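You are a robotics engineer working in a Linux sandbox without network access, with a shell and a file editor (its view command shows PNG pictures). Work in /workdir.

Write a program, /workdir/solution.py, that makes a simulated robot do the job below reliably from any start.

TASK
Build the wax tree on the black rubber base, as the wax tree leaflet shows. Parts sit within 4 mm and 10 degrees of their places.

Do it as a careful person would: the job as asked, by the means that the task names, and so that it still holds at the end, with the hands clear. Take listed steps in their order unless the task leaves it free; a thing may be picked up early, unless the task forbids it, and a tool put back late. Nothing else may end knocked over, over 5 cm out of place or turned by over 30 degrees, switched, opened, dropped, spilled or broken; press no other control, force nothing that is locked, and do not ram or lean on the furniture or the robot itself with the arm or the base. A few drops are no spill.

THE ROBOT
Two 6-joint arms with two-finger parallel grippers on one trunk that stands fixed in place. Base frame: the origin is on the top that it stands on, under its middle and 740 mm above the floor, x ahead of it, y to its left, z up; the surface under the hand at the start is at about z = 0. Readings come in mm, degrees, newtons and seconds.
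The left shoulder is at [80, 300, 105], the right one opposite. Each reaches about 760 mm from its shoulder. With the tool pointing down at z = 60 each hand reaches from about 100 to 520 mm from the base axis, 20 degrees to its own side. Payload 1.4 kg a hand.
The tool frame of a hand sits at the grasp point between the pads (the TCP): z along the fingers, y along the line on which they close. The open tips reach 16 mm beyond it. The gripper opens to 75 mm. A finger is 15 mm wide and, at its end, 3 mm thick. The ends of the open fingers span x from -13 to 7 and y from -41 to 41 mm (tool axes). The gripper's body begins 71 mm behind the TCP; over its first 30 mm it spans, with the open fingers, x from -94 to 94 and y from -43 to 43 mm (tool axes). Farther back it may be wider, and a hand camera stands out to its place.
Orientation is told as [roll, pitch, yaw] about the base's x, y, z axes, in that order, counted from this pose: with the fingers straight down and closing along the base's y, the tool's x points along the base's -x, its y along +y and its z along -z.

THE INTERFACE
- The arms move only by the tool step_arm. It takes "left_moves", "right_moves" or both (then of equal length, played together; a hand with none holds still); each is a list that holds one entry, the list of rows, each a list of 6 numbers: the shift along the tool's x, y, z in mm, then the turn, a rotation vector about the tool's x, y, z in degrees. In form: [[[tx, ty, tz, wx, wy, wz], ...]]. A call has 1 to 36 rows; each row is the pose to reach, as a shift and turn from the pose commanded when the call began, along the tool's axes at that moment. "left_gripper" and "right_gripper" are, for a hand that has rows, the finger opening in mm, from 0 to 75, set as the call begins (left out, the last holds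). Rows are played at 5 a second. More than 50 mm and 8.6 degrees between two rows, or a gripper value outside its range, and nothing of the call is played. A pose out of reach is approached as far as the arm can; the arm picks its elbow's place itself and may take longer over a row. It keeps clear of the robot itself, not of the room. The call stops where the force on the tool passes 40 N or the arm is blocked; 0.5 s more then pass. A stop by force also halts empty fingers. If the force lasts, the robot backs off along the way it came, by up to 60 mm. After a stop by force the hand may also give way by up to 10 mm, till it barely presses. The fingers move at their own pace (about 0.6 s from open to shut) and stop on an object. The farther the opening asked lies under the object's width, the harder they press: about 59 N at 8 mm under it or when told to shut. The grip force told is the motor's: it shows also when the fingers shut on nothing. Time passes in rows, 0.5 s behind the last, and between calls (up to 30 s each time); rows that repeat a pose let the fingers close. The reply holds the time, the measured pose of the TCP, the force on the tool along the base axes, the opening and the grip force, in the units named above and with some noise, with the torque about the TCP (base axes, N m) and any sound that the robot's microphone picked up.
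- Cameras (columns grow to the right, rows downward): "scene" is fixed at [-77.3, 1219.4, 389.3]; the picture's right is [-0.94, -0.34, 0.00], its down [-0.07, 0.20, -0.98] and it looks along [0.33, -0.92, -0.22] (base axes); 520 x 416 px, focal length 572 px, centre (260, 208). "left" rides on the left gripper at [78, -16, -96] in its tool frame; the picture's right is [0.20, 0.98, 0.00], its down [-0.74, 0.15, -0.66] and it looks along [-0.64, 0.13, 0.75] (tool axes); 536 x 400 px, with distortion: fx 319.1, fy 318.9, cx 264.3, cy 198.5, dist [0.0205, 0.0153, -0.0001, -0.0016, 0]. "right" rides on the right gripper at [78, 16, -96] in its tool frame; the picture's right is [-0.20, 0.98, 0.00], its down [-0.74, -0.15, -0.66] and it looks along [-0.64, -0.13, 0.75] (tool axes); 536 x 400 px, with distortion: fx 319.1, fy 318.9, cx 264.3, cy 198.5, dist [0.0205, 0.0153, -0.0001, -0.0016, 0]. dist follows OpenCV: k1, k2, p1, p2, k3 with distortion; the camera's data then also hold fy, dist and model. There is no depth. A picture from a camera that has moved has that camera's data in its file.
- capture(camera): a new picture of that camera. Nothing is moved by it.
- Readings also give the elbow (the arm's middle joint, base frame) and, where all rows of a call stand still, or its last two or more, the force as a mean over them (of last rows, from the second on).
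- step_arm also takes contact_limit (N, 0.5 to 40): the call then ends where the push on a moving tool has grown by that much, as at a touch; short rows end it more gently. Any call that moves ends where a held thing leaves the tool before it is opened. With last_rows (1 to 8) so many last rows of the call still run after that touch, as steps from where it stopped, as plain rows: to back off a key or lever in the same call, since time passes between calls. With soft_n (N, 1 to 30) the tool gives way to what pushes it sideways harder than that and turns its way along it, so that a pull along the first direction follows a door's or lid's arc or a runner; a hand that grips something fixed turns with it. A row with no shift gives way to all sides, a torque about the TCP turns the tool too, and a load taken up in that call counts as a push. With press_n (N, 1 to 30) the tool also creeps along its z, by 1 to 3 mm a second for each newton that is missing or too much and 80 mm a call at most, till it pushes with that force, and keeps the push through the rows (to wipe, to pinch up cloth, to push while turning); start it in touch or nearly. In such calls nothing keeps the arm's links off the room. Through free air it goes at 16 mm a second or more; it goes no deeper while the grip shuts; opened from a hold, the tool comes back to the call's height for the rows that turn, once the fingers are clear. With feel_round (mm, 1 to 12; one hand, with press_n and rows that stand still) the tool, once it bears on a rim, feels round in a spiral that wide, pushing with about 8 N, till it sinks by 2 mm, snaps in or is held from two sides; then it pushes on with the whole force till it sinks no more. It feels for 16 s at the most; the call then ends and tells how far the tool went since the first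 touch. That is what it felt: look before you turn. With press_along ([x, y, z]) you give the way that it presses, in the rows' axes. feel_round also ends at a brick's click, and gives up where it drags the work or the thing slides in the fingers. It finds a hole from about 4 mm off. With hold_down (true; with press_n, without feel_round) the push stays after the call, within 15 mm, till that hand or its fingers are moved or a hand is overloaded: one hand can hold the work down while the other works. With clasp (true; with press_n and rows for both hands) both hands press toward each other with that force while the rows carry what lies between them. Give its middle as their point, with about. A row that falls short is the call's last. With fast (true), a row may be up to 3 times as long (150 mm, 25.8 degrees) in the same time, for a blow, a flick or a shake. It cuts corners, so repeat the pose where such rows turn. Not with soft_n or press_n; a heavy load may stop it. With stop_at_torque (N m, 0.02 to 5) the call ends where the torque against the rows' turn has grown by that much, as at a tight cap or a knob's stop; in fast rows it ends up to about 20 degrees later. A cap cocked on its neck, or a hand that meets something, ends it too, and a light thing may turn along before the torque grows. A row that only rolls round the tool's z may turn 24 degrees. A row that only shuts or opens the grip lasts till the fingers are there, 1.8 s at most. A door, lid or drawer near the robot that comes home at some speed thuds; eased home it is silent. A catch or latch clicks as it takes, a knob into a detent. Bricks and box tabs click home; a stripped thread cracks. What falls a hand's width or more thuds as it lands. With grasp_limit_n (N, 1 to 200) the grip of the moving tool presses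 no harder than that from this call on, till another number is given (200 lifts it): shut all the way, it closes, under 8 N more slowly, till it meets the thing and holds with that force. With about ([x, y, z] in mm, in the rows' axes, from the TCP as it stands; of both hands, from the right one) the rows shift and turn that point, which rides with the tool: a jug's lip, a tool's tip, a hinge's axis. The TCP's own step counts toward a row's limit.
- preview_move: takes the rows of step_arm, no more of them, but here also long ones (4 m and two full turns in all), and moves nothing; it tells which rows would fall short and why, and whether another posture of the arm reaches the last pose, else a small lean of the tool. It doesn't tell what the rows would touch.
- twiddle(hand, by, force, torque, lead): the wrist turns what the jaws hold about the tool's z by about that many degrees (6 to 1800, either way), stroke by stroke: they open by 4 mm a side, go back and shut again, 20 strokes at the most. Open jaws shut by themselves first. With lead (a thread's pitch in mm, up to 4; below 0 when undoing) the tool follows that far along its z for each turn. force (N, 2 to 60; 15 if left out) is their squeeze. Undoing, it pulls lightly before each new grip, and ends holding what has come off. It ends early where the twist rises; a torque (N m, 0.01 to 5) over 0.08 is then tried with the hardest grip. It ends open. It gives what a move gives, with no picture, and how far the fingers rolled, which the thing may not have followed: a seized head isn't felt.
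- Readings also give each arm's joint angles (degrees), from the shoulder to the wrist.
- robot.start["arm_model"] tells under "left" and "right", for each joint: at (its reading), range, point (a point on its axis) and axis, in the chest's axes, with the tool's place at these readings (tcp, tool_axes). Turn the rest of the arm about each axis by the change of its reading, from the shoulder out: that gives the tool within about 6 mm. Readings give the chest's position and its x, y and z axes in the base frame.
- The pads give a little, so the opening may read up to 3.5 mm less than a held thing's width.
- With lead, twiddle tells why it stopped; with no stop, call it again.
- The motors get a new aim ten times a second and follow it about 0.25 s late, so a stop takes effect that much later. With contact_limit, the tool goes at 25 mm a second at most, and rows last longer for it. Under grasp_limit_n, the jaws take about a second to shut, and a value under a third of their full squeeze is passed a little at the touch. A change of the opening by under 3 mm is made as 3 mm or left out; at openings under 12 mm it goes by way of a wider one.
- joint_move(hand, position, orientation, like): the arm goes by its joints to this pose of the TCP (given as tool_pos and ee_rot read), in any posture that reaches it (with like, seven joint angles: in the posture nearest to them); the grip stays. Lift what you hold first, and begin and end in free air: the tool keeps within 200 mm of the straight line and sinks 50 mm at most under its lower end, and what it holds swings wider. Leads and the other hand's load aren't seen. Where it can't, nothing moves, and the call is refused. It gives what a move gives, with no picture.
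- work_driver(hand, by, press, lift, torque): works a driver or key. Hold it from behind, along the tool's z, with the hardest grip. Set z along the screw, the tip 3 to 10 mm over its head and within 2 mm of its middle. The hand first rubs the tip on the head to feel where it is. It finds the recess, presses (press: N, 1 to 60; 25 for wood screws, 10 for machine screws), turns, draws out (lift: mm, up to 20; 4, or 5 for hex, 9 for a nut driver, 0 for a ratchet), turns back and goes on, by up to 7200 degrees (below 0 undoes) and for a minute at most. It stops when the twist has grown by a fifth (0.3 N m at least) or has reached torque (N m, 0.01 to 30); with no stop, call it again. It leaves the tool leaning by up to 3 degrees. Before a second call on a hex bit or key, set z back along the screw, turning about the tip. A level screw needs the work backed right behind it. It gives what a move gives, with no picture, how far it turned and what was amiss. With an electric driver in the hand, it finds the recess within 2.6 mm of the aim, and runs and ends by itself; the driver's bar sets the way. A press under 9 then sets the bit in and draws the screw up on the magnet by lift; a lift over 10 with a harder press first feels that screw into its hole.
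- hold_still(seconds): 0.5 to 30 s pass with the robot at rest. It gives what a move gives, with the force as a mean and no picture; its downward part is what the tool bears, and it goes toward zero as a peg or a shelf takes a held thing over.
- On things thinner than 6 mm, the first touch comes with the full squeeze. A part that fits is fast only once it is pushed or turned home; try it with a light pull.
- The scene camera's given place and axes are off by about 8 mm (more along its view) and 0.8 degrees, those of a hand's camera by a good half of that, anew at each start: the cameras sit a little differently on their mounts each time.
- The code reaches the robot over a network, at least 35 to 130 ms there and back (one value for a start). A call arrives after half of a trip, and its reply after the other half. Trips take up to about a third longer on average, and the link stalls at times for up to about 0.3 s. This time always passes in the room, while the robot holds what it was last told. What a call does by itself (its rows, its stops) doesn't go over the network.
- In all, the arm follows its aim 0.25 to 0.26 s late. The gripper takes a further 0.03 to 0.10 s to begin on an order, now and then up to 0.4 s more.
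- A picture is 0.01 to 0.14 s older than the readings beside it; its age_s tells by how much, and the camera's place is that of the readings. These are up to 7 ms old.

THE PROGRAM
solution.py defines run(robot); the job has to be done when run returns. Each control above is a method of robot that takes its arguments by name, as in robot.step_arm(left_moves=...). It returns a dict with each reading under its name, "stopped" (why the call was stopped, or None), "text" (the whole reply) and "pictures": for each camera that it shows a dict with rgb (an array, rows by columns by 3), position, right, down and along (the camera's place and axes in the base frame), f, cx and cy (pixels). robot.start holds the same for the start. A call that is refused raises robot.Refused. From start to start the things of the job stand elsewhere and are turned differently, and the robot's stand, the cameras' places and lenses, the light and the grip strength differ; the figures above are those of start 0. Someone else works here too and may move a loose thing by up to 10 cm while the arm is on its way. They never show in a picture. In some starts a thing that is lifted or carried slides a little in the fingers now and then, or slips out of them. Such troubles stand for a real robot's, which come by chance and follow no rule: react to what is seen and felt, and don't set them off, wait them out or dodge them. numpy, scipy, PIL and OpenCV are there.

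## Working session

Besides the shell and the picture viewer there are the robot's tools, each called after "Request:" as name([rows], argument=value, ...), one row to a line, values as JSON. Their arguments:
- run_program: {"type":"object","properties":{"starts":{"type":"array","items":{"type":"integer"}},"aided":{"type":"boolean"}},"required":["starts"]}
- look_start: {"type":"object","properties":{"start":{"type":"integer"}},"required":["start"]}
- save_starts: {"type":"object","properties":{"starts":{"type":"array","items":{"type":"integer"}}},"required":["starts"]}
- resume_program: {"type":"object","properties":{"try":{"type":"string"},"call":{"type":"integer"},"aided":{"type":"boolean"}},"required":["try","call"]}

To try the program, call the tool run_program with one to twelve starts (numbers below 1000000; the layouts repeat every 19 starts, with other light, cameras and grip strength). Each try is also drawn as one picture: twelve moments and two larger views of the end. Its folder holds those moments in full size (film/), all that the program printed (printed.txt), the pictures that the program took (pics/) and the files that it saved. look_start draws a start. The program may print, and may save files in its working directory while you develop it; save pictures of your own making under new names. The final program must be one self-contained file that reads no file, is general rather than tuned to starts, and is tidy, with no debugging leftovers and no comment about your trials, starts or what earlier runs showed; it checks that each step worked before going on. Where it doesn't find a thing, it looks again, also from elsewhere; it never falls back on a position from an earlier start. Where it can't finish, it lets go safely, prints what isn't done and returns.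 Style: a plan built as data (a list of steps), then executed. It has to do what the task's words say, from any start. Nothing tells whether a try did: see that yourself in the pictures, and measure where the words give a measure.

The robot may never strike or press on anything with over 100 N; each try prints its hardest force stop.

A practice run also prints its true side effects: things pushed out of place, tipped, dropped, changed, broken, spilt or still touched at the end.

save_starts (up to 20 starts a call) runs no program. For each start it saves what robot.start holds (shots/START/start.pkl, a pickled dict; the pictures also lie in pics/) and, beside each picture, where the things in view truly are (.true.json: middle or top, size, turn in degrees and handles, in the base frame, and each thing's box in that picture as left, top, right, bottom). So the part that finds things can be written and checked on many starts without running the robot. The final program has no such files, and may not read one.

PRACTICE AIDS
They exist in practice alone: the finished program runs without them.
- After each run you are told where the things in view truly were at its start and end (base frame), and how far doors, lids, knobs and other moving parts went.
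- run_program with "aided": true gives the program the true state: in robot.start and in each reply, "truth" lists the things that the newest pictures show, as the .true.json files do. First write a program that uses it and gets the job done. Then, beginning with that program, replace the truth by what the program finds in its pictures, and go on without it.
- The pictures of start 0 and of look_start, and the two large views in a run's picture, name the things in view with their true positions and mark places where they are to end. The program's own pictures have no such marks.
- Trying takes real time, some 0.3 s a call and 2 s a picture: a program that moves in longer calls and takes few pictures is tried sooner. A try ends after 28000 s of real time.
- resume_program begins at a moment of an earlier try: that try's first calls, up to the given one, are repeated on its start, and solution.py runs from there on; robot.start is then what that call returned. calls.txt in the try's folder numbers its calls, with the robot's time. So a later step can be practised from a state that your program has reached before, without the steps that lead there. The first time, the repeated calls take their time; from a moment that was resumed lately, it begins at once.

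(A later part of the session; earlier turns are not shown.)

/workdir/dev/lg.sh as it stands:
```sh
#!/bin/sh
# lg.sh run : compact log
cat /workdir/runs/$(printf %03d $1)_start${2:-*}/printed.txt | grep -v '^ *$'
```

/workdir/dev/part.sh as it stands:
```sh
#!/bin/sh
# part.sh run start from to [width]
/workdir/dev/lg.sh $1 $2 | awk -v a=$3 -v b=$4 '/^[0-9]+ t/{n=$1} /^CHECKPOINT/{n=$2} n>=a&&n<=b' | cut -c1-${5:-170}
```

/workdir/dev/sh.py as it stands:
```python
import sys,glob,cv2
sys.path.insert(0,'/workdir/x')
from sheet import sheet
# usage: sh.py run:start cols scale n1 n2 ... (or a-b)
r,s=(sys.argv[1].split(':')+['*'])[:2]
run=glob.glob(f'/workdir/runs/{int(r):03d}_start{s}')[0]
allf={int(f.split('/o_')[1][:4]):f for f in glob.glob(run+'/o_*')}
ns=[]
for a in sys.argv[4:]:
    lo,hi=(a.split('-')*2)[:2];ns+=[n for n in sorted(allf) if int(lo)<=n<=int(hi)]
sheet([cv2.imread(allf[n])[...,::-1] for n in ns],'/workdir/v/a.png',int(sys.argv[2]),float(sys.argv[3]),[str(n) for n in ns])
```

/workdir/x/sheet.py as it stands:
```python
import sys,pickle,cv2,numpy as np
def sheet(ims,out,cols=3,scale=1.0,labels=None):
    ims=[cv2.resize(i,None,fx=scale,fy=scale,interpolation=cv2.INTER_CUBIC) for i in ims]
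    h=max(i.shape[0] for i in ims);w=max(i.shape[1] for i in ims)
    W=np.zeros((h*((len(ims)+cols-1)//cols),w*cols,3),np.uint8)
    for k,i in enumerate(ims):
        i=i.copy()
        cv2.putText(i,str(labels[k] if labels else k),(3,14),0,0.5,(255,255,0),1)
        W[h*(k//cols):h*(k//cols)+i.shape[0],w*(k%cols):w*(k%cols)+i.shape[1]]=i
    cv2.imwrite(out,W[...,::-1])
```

View /workdir/v/a.png

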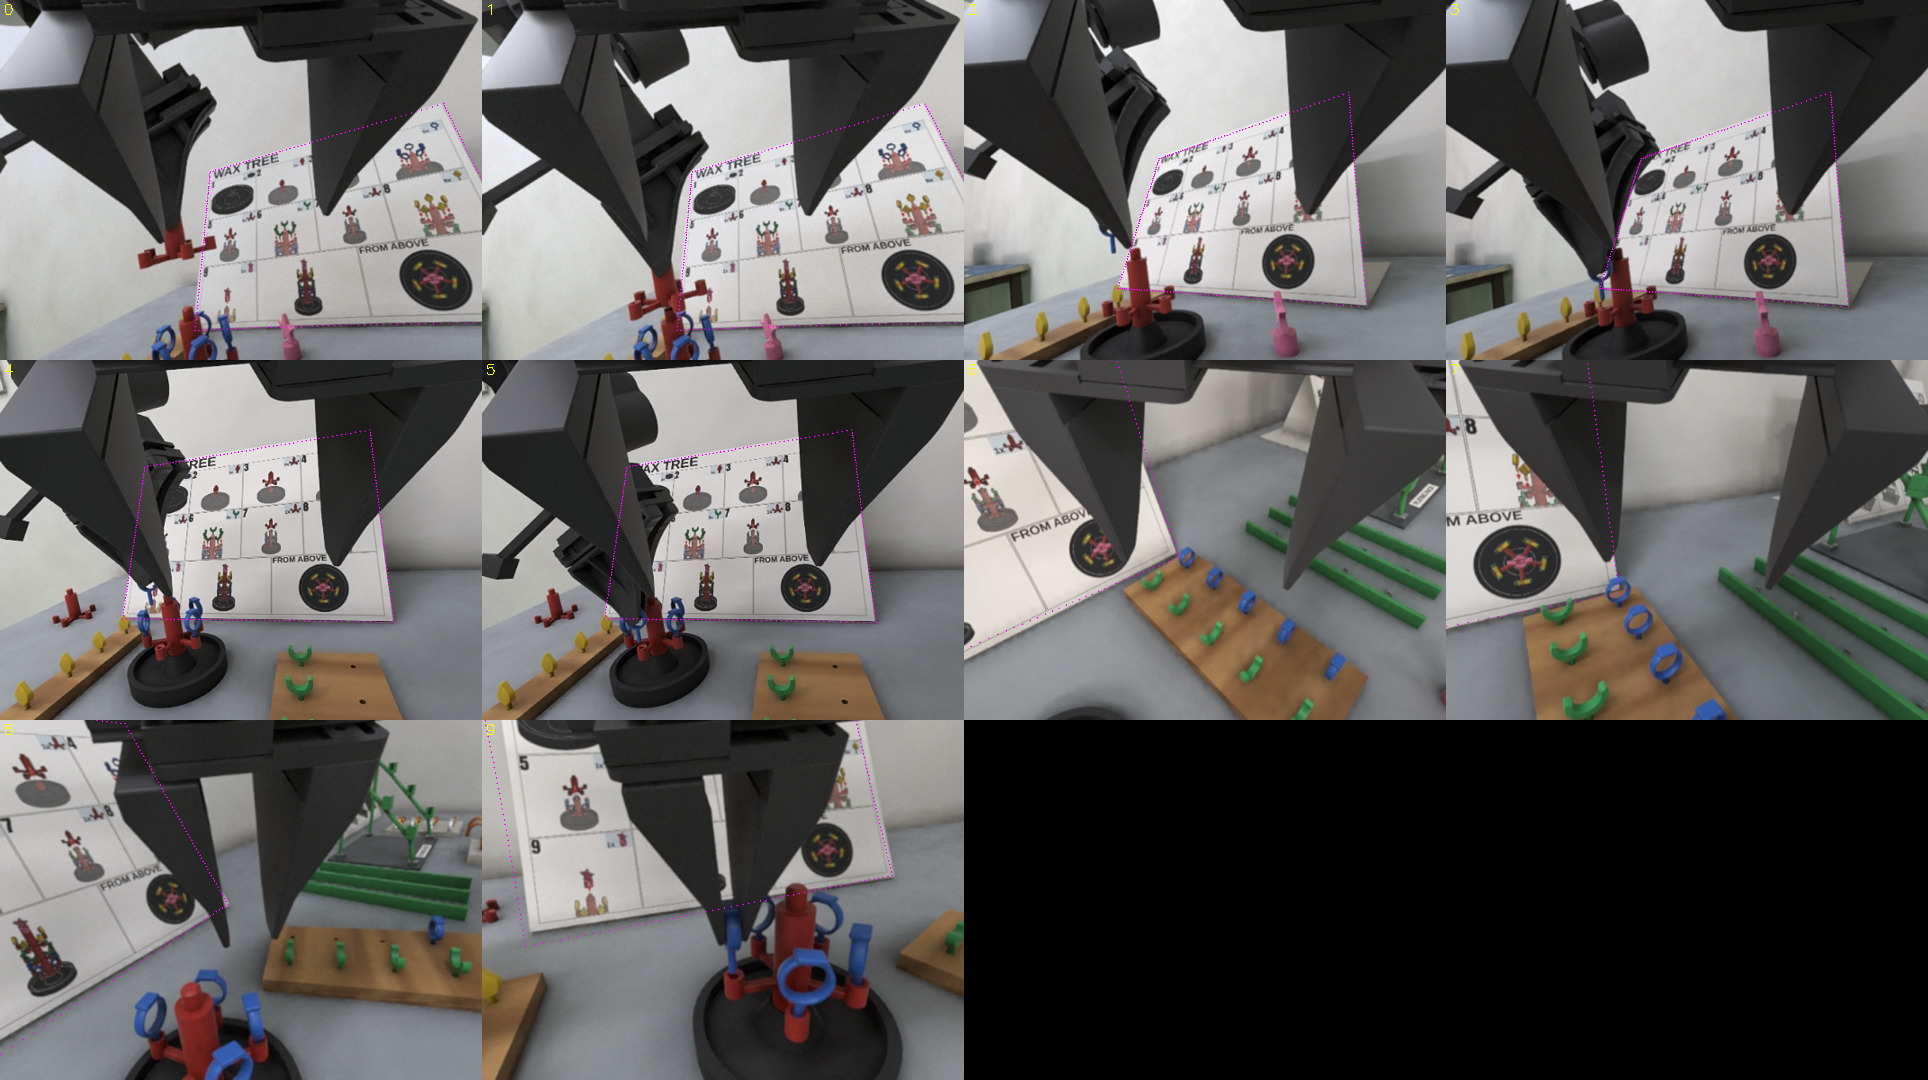

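```bash
cd /workdir && sh dev/part.sh 20 9 25 200 190 | grep -v '^      nudge' | head -150
```

```text
25 t52.2 look l dr0.97/32/1 dr1.00/27/1 dr0.96/26/0 wh0.86/155/2 0.93/106/0 1.00/30/1 NEW ['wheel(411.7,586.6,0.0 y43 l0.0 e1 m0)', 'drop(293.9,395.8,5.0 y98 l0.0 e1 m0)']
      glide left [ 15.  -5. 108.  71.   7. -48.] err [ 0.15 -0.01  0.13 -0.03 -0.2   0.42] [299. 358. 129.] F [-0.1  0.5 -0.3]
27 t55.6 look l wh0.83/90/1 dr1.00/29/2 dr0.93/15/1 dr0.85/26/1 dr1.00/25/0 wh0.91/90/1 0.85/65/0 NEW ['wheel(134.9,474.8,-0.0 y38 l0.0 e1 m0)']
      glide left [ 32.  12.  90.  62.  20. -52.] err [-0.03 -0.14  0.34 -0.07 -0.09  0.03] [352. 518. 126.] F [-0.8  0.  -1.2]
29 t59.3 look l wh0.95/78/1 wh0.87/158/5
      glide left [ 56.  18.  83.  82.  -3. -43.] err [-0.01  0.02  0.12 -0.24  0.26 -0.19] [262. 536. 126.] F [-0.1 -0.7  0.7]
31 t62.7 look l wh0.86/153/2 wh0.88/104/1 wh0.90/130/1
      glide left [ 67. -18. 120.  83.   1.  17.] err [-0.26  0.21 -0.23  0.16 -0.11 -0.48] [ 94. 428. 126.] F [ 0.5 -0.7 -0.2]
33 t66.7 look l wh0.84/141/1 wh0.90/61/2 dr0.96/23/2 1.00/26/1 NEW ['drop(248.7,389.9,5.0 y92 l0.0 e1 m0)']
      glide left [ 76. -18. 120.  83.  -1. -17.] err [-0.02 -0.11 -0.23  0.07  0.1   0.3 ] [104. 424. 127.] F [ 0.2 -1.2  0.1]
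35 t70.6 look l wh0.89/152/1 wh0.88/126/2
      glide right [ 65.   5.  99.  79.  -3. -41.] err [-0.15  0.2  -0.2   0.07  0.09  0.29] [199. -91. 127.] F [0.1 0.4 0. ]
37 t74.1 look r 0.95/126/0 st0.96/56/3 ri0.98/43/1 ri0.98/48/1 cr1.00/27/2 cr0.96/25/2
      glide left [40.  7. 98. 51.  0.  0.] err [-0.11 -0.02 -0.01 -0.12  0.1  -0.19] [339. 536. 127.] F [0.3 1.2 0.6]
39 t78.9 look l wh0.93/153/1
      glide left [ 26.   9.  83.  65. -11.  25.] err [-0.02  0.07  0.14  0.02  0.18 -0.16] [393. 451. 177.] F [-1.  -0.8 -1.2]
41 t82.8 look l wh0.94/65/0 dr1.00/21/2
      glide left [20.  9. 95. 81.  0.  0.] err [ 0.07  0.2  -0.06 -0.03 -0.1   0.  ] [296. 387. 128.] F [0.7 0.2 0.8]
43 t86.4 look l ba1.00/65/1 wh0.84/138/1 dr1.00/28/1 dr1.00/27/1 dr1.00/27/1 dr0.96/27/0 dr1.00/29/2
CHECKPOINT 43
TREE 
PICK 43 left button(252.0,246.1,9.7 y77 l92.1 e4 m0) width 19 tilt 102
      glide left [-23.  -8. 121.  60.  11. -10.] err [ 0.14  0.01 -0.05  0.16 -0.11 -0.12] [271. 240.  84.] F [0.2 0.7 0.6]
45 t90.2 look l ba1.00/97/0 bu0.99/70/3 cr1.00/50/1 dr1.00/22/1 cr0.98/45/1 dr0.90/29/1 ri0.97/32/2 cr1.00/30/0 dr0.81/27/1 ri1.00/57/2 dr0.88/24/1 ri0.96/25/1
      glide left [-23.  -7. 128.  51.  11. -10.] err [ 0.12 -0.02  0.07  0.33 -0.22 -0.12] [271. 240.  51.] F [-0.3  0.1  0.5]
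47 t92.3 look l ba1.00/91/0 bu0.88/78/1 cr0.95/42/4 cr0.98/51/1 dr0.96/23/0 dr0.84/31/2 dr0.88/26/1
      glide left [-23.  -5. 133.  44.  11. -10.] err [ 0.1   0.4  -0.21  0.42  0.02 -0.31] [272. 240.  22.] F [0.5 0.2 0.7]
49 t94.3 look l ba0.99/91/0 bu0.79/86/2 cr0.87/23/1 dr0.90/30/2 dr0.97/29/1
      error [ 2.22 -1.46 -1.57 -0.3  -0.71 -0.16]
51 t96.2 look l ba0.98/97/0 bu0.81/85/2 cr0.87/23/3 dr0.90/30/1 dr0.93/29/1
      error [-1.26  0.55 -1.22 -0.11 -0.41 -0.35]
53 t97.6 look l ba0.99/95/0 bu0.80/88/2 cr0.86/22/2 dr0.93/30/1 dr0.93/29/0
      error [-1.28  0.55 -1.21 -0.13 -0.49 -0.37]
55 t98.9 look l ba1.00/91/1 bu0.81/89/1 cr0.91/23/1 dr0.93/30/1 dr0.93/29/0
      error [-1.44  0.58 -1.18 -0.19 -0.67 -0.38]
57 t100.2 look l ba0.99/93/0 bu0.80/88/2 cr0.87/30/1 dr0.87/30/1 dr0.93/29/1
      error [-1.57  0.61 -1.14 -0.27 -0.86 -0.38]
59 t101.5 look l ba0.98/94/0 bu0.80/89/1 cr0.87/30/1 dr0.87/30/0 dr0.90/29/0
      error [-1.51  0.63 -1.15 -0.29 -0.89 -0.39]
61 t102.9 look l ba0.98/92/0 bu0.80/90/0 cr0.83/30/1 dr0.87/30/0 dr0.90/29/0
      error [-1.6   0.63 -1.11 -0.28 -0.89 -0.4 ]
63 t104.2 look l ba0.98/92/0 bu0.80/90/0 cr0.83/29/0 dr0.83/30/0 dr0.93/29/0
      error [-1.53  0.61 -1.14 -0.27 -0.88 -0.4 ]
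65 t105.6 look l ba0.98/94/0 bu0.79/90/0 cr0.90/29/1 dr0.90/30/0 dr0.93/29/0
      error [-1.53  0.6  -1.12 -0.27 -0.88 -0.4 ]
67 t107.0 look l ba0.98/97/0 bu0.80/89/0 cr0.93/27/1 dr0.90/30/0 dr0.93/29/0
      error [-1.5   0.59 -1.14 -0.25 -0.86 -0.4 ]
69 t108.3 look l ba0.98/97/0 bu0.81/90/0 cr0.93/27/0 dr0.87/30/0 dr0.93/29/0
      error [-1.5   0.6  -1.15 -0.26 -0.86 -0.41]
71 t109.6 look l ba1.00/90/0 bu0.81/90/0 cr0.92/26/1 dr0.87/30/1 dr0.93/29/1
      error [-1.5   0.57 -1.14 -0.23 -0.83 -0.41]
73 t110.9 look l ba0.99/92/2 bu0.79/91/0 cr0.81/27/0 dr0.90/30/0 dr0.97/29/1
      error [-1.65  0.61 -1.12 -0.32 -1.05 -0.41]
75 t112.2 look l ba0.99/96/0 bu0.81/90/0 cr0.86/30/1 dr0.90/30/0 dr0.93/29/1
      error [-1.57  0.63 -1.11 -0.31 -0.98 -0.42]
77 t113.5 look l ba0.98/100/0 bu0.80/89/1 cr0.92/26/0 dr0.93/30/0 dr0.93/29/0
      error [-1.47  0.57 -1.13 -0.24 -0.84 -0.42]
79 t114.8 look l ba0.98/99/0 bu0.81/89/0 cr0.93/27/1 dr0.93/30/0 dr0.93/29/0
      error [-1.53  0.59 -1.12 -0.24 -0.84 -0.42]
81 t116.1 look l ba0.99/92/2 bu0.82/89/1 cr0.91/23/0 dr0.93/30/1 dr0.93/29/0
      error [-1.49  0.54 -1.13 -0.23 -0.83 -0.42]
83 t117.4 look l ba1.00/90/2 bu0.79/90/0 cr0.83/29/1 dr0.87/30/0 dr0.93/29/1
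      error [-1.61  0.58 -1.11 -0.31 -1.01 -0.42]
85 t118.7 look l ba1.00/89/2 bu0.78/89/0 cr0.86/29/0 dr0.87/30/0 dr0.93/29/0
      error [-1.59  0.59 -1.11 -0.29 -0.96 -0.42]
87 t120.0 look l ba1.00/90/1 bu0.77/90/0 cr0.86/29/0 dr0.90/30/1 dr0.93/29/0
      error [-1.58  0.56 -1.11 -0.28 -0.95 -0.42]
89 t121.4 look l ba0.99/91/1 bu0.79/89/0 cr0.96/26/1 dr0.93/30/0 dr0.93/29/0
      grip (0,) 17.7 26.2
91 t123.7 look l ba1.00/61/1 bu*0.75/68/0 cr0.92/26/1 dr0.87/30/0 dr0.93/29/1
      glide left [-23.  -8. 123.  57.  11. -10.] err [-0.   -0.09  0.31 -0.41 -0.06  0.1 ] [274. 239.  75.] F [0.9 0.7 0. ]
93 t126.5 look l bu*1.00/66/0 ba1.00/113/0 cr0.98/52/1 dr0.86/14/2 cr0.98/50/1 dr0.90/30/1 cr1.00/44/1 dr0.90/29/1 ri1.00/59/1 cr1.00/38/0 dr0.92/25/1 ri1.00/22/2
in hand [ 2.95  0.39  1.39  0.08 -2.    0.98]
      glide right [ 65. -28. 110.  84.   0.   0.] err [-0.09  0.24 -0.28  0.32 -0.17 -0.29] [ 121. -166.  188.] F [0.1 0.7 0.5]
      glide right [  0. -43. 110.  84.   0.   0.] err [-0.4  -0.26 -0.1  -0.53 -0.39  0.41] [ 181. -299.  220.] F [-0.3 -1.  -0.7]
      glide right [  0. -28. 110.  84.   0.   0.] err [ 0.1   0.3  -0.11  0.17 -0.01 -0.2 ] [ 206. -297.  188.] F [ 0.2 -0.3 -0.3]
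      glide left [-24.  -1. 119.  74.  -5. 105.] err [ 0.02  0.16 -0.08  0.2   0.03  0.05] [271. 236.  66.] F [ 0.1  0.1 -0.5]
98 t143.1 look l ba1.00/80/2 bu*1.00/68/4 cr1.00/50/2 cr1.00/17/3 cr1.00/17/1 ri0.97/34/3
      glide left [-24.   2. 126.  65.  -5. 106.] err [-0.04  0.04  0.07 -0.06  0.16 -0.18] [270. 237.  23.] F [-0.4  0.  -0.5]
      grip (29.7,) 29.6 0.0
      glide left [-24.  -2. 117.  78.  -5. 105.] err [ 0.12 -0.01  0.13 -0.17  0.07  0.1 ] [270. 237.  78.] F [ 1.3 -0.8 -0.6]
102 t149.2 look l ba0.92/73/1 bu0.99/75/1 cr1.00/46/1 cr0.96/23/1 ri1.00/35/2 ri1.00/18/2
CHECKPOINT 102
TREE 
PICK 102 left button(286.5,257.6,10.4 y-42 l90.9 e5 m0) width 19 tilt 54
      glide left [-54.  -8. 135.  62.  35.  73.] err [-0.04  0.17  0.03 -0.04 -0.2   0.04] [265. 234.  81.] F [ 0.1 -0.5 -0.7]
104 t152.8 look l ba0.86/119/1 bu0.99/76/6 cr1.00/30/3 cr0.97/37/1 ri1.00/18/3
      glide left [-54.  -4. 140.  53.  35.  73.] err [-0.11  0.35 -0.23  0.33 -0.3  -0.15] [265. 234.  49.] F [ 0.3 -0.2  0.1]
106 t154.9 look l ba0.86/118/1 bu0.95/87/2 cr1.00/30/3
      glide left [-54.   1. 144.  44.  35.  73.] err [-0.29 -0.49 -1.19  2.81  1.93 -0.32] [269. 238.  32.] F [-2.2 -1.3  5.7]
108 t156.7 look l ba0.85/124/2 bu0.92/102/4 cr1.00/30/1
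      error [  2.87  -9.84 -10.19  -3.45  -1.17   0.15]
110 t158.5 look l ba0.82/125/1 bu0.94/101/3 cr0.92/25/1
      error [  2.5   -9.91 -10.28  -4.74  -0.92   0.17]
112 t160.4 look l ba0.85/128/1 bu0.92/101/2 cr1.00/19/1
      error [  1.14 -11.34 -10.27  -4.5   -1.2   -0.13]
114 t162.2 look l ba0.86/127/1 bu0.94/100/1 cr1.00/22/1
      error [  1.09 -12.09 -10.54  -4.49  -0.9   -0.04]
116 t164.0 look l ba0.83/127/1 bu0.95/102/2 cr1.00/18/1
      error [  0.89 -12.05 -10.61  -5.16  -0.65  -0.08]
118 t165.8 look l ba0.84/129/1 bu0.88/102/4 cr1.00/19/1
      error [  0.38 -12.92 -10.6   -4.88  -0.86  -0.19]
120 t167.7 look l ba0.82/130/2 bu0.93/103/3 cr1.00/16/1
      error [  0.23 -13.03 -10.78  -5.46  -0.68  -0.24]
122 t169.5 look l ba0.84/128/2 bu0.94/99/3 cr1.00/22/2
      error [  0.49 -13.88 -10.98  -4.71  -0.5    0.16]
124 t171.3 look l ba0.83/129/0 bu0.97/100/2 cr0.95/21/1
      error [  0.38 -13.61 -11.04  -5.23  -0.39   0.2 ]
126 t173.2 look l ba0.85/131/0 bu0.96/99/1 cr1.00/20/1
      error [ -0.27 -14.06 -10.8   -5.01  -0.52   0.16]
128 t175.0 look l ba0.84/131/1 bu0.95/100/1 cr1.00/17/0
      error [ -0.45 -14.29 -10.99  -5.32  -0.45   0.03]
130 t176.8 look l ba0.84/131/2 bu0.94/102/2 cr1.00/17/1
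      error [ -0.71 -14.35 -11.06  -5.58  -0.42  -0.05]
132 t178.7 look l ba0.83/132/0 bu0.95/100/3 cr1.00/15/0
      error [ -0.84 -14.66 -11.04  -5.54  -0.43  -0.07]
134 t180.6 look l ba0.83/132/1 bu0.95/99/3
      error [ -0.92 -14.95 -11.21  -5.64  -0.33  -0.15]
136 t182.4 look l ba0.83/133/0 bu0.96/99/2 cr1.00/15/0
      error [ -1.19 -15.33 -11.19  -5.55  -0.38  -0.2 ]
138 t184.2 look l ba0.83/133/0 bu0.96/101/2
      error [ -1.44 -15.46 -11.17  -5.64  -0.33  -0.22]
140 t186.0 look l ba0.82/133/1 bu0.97/100/0
      error [ -1.62 -15.55 -11.17  -5.79  -0.3   -0.22]
142 t187.8 look l ba0.81/134/0 bu0.92/102/1
      error [ -1.91 -15.26 -11.07  -6.16  -0.41  -0.15]
144 t189.7 look l ba0.84/130/1 bu0.97/99/2 cr1.00/21/1
      error [ -0.15 -16.33 -11.29  -5.17  -0.47   0.31]
146 t191.4 look l ba0.85/132/0 bu0.97/99/1 cr1.00/21/0
      error [ -1.1  -16.16 -11.25  -5.39  -0.35   0.3 ]
148 t193.3 look l ba0.84/132/1 bu0.96/101/2 cr1.00/17/1
      error [ -0.98 -16.44 -11.28  -5.32  -0.27   0.22]
150 t195.2 look l ba0.84/131/0 bu0.98/99/0 cr1.00/17/0
      error [ -0.92 -16.58 -11.29  -5.38  -0.25   0.22]
152 t197.0 look l ba0.85/132/0 bu0.99/101/1 cr1.00/18/1
      error [ -0.79 -16.84 -11.31  -5.31  -0.19   0.17]
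154 t198.8 look l ba0.84/132/0 bu0.99/101/2 cr1.00/18/0
      error [ -0.83 -16.93 -11.34  -5.34  -0.18   0.15]
156 t200.6 look l ba0.83/132/2 bu0.98/100/1 cr1.00/17/0
      error [ -0.91 -17.07 -11.42  -5.41  -0.14   0.14]
158 t202.4 look l ba0.84/135/0 bu0.96/100/0 cr1.00/18/1
      error [ -1.8  -16.77 -11.48  -5.76  -0.09   0.17]
160 t204.2 look l ba0.83/131/1 bu0.94/99/1 cr1.00/15/0
      error [ -1.74 -17.06 -11.53  -5.76   0.03   0.08]
162 t205.9 look l ba0.85/131/2 bu0.92/99/1 cr1.00/16/1
      error [ -1.96 -17.05 -11.54  -5.89   0.03   0.1 ]
164 t207.8 look l ba0.83/134/0 bu0.92/100/0 cr1.00/16/1
      error [ -1.99 -17.25 -11.53  -5.92   0.02   0.08]
166 t209.6 look l ba0.83/133/0 bu0.93/100/1
      error [ -1.81 -17.39 -11.61  -5.92   0.02   0.05]
```

```bash
cd /workdir && sh dev/part.sh 20 9 166 330 190 | grep -v '^      nudge\|^      error\|look' | head -70; cd dev; python3 sh.py 20:9 3 0.55 49 98 108 166 169-175
```

```text
Trying again to set the sprue button into the base: the left hand does not come to rest at its goal.
      glide left [-55.  -2. 138.  59.  42.  70.] err [ 0.18  0.33 -0.24 -0.01  0.25  0.47] [273. 243.  76.] F [-0.1 -0.6  0. ]
CHECKPOINT 170
TREE 
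PICK 170 left button(286.8,257.5,8.7 y-41 l91.6 e5 m0) width 19 tilt 54
      glide left [-55.  -7. 136.  61.  36.  72.] err [ 0.07  0.04 -0.3   0.25  0.27  0.1 ] [267. 234.  83.] F [-0.2  0.   0.1]
      glide left [-55.  -3. 140.  52.  36.  72.] err [-0.21  0.31 -0.    0.31  0.17 -0.22] [266. 235.  48.] F [0.4 1.3 1. ]
      glide left [-55.   2. 144.  44.  36.  72.] err [-0.39 -0.56 -0.64  2.84  4.31 -0.35] [272. 240.  34.] F [ 0.7 -1.   3.3]
Trying again to set the sprue button into the base: the left arm fell short.
      glide left [-55.  -5. 137.  60.  40.  72.] err [ 0.19 -0.04  0.11 -0.14  0.07  0.31] [271. 240.  79.] F [0.  0.4 0.4]
CHECKPOINT 179
TREE 
PICK 179 left button(286.8,257.5,8.6 y-41 l91.6 e5 m0) width 19 tilt 54
      glide left [-55.  -7. 136.  61.  36.  72.] err [ 0.04 -0.16 -0.2   0.07  0.29  0.13] [267. 233.  82.] F [ 0.9 -0.7 -0.2]
      glide left [-55.  -3. 140.  52.  36.  72.] err [ 0.04 -0.22  0.13  0.01  0.22 -0.15] [267. 235.  48.] F [-0.4 -0.2 -1.4]
      glide left [-55.   2. 144.  44.  36.  72.] err [-0.38 -0.95 -0.54  2.46  4.19  0.14] [272. 240.  34.] F [-0.7 -1.1  2.4]
Trying again to set the sprue button into the base: the left arm fell short.
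      glide left [-55.  -5. 137.  59.  40.  72.] err [ 0.07 -0.15  0.04  0.02  0.08  0.29] [272. 239.  80.] F [-0.4  0.7 -0.1]
CHECKPOINT 188
TREE 
PICK 188 left button(286.9,257.5,8.6 y-41 l91.6 e5 m0) width 19 tilt 54
      glide left [-55.  -7. 136.  61.  36.  72.] err [-0.03 -0.12  0.16 -0.23  0.24 -0.01] [267. 234.  81.] F [ 0.1 -0.8 -0.8]
      glide left [-55.  -3. 140.  52.  36.  72.] err [ 0.03  0.03  0.12 -0.16  0.24 -0.25] [267. 235.  48.] F [-1.4 -0.9  0.2]
      glide left [-55.   2. 144.  44.  36.  72.] err [-0.22 -0.79 -0.51  2.48  4.3   0.14] [273. 241.  34.] F [0.3 0.2 2.3]
Trying again to set the sprue button into the base: the left arm fell short.
      glide left [-55.  -5. 137.  59.  40.  72.] err [ 0.02 -0.12  0.23 -0.26  0.11  0.4 ] [272. 240.  78.] F [-0.2  0.  -0.4]
CHECKPOINT 197
TREE 
Trying again to set the sprue button into the base: no hand can bring a button to its seat.
CHECKPOINT 199
TREE 
Trying again to set the sprue button into the base: no hand can bring a button to its seat.
CHECKPOINT 201
TREE 
Trying again to set the sprue button into the base: no hand can bring a button to its seat.
CHECKPOINT 203
TREE 
Trying again to set the sprue button into the base: no hand can bring a button to its seat.
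CHECKPOINT 205
TREE 
Trying again to set the sprue button into the base: no hand can bring a button to its seat.
CHECKPOINT 207
TREE 
Trying again to set the sprue button into the base: no hand can bring a button to its seat.
CHECKPOINT 209
TREE 
Trying again to set the sprue button into the base: no hand can bring a button to its seat.
CHECKPOINT 211
TREE 
Trying again to set the sprue button into the base: no hand can bring a button to its seat.
CHECKPOINT 213
TREE 
Trying again to set the sprue button into the base: no hand can bring a button to its seat.
CHECKPOINT 215
TREE 
Trying again to set the sprue button into the base: no hand can bring a button to its seat.
CHECKPOINT 217
TREE 
Trying again to set the sprue button into the base: no hand can bring a button to its seat.
CHECKPOINT 219
TREE 
Trying again to set the sprue button into the base: no hand can bring a button to its seat.
      glide left [  0. -28. 110.  84.   0.   0.] err [ 0.1  -0.2  -0.12  0.13 -0.1   0.  ] [206. 302. 189.] F [-1.  -0.3 -0.4]
      glide right [  0. -28. 110.  84.   0.   0.] err [ 0.02 -0.09 -0.14  0.17 -0.07 -0.19] [ 205. -299.  189.] F [-0.9 -0.3 -0.5]
```

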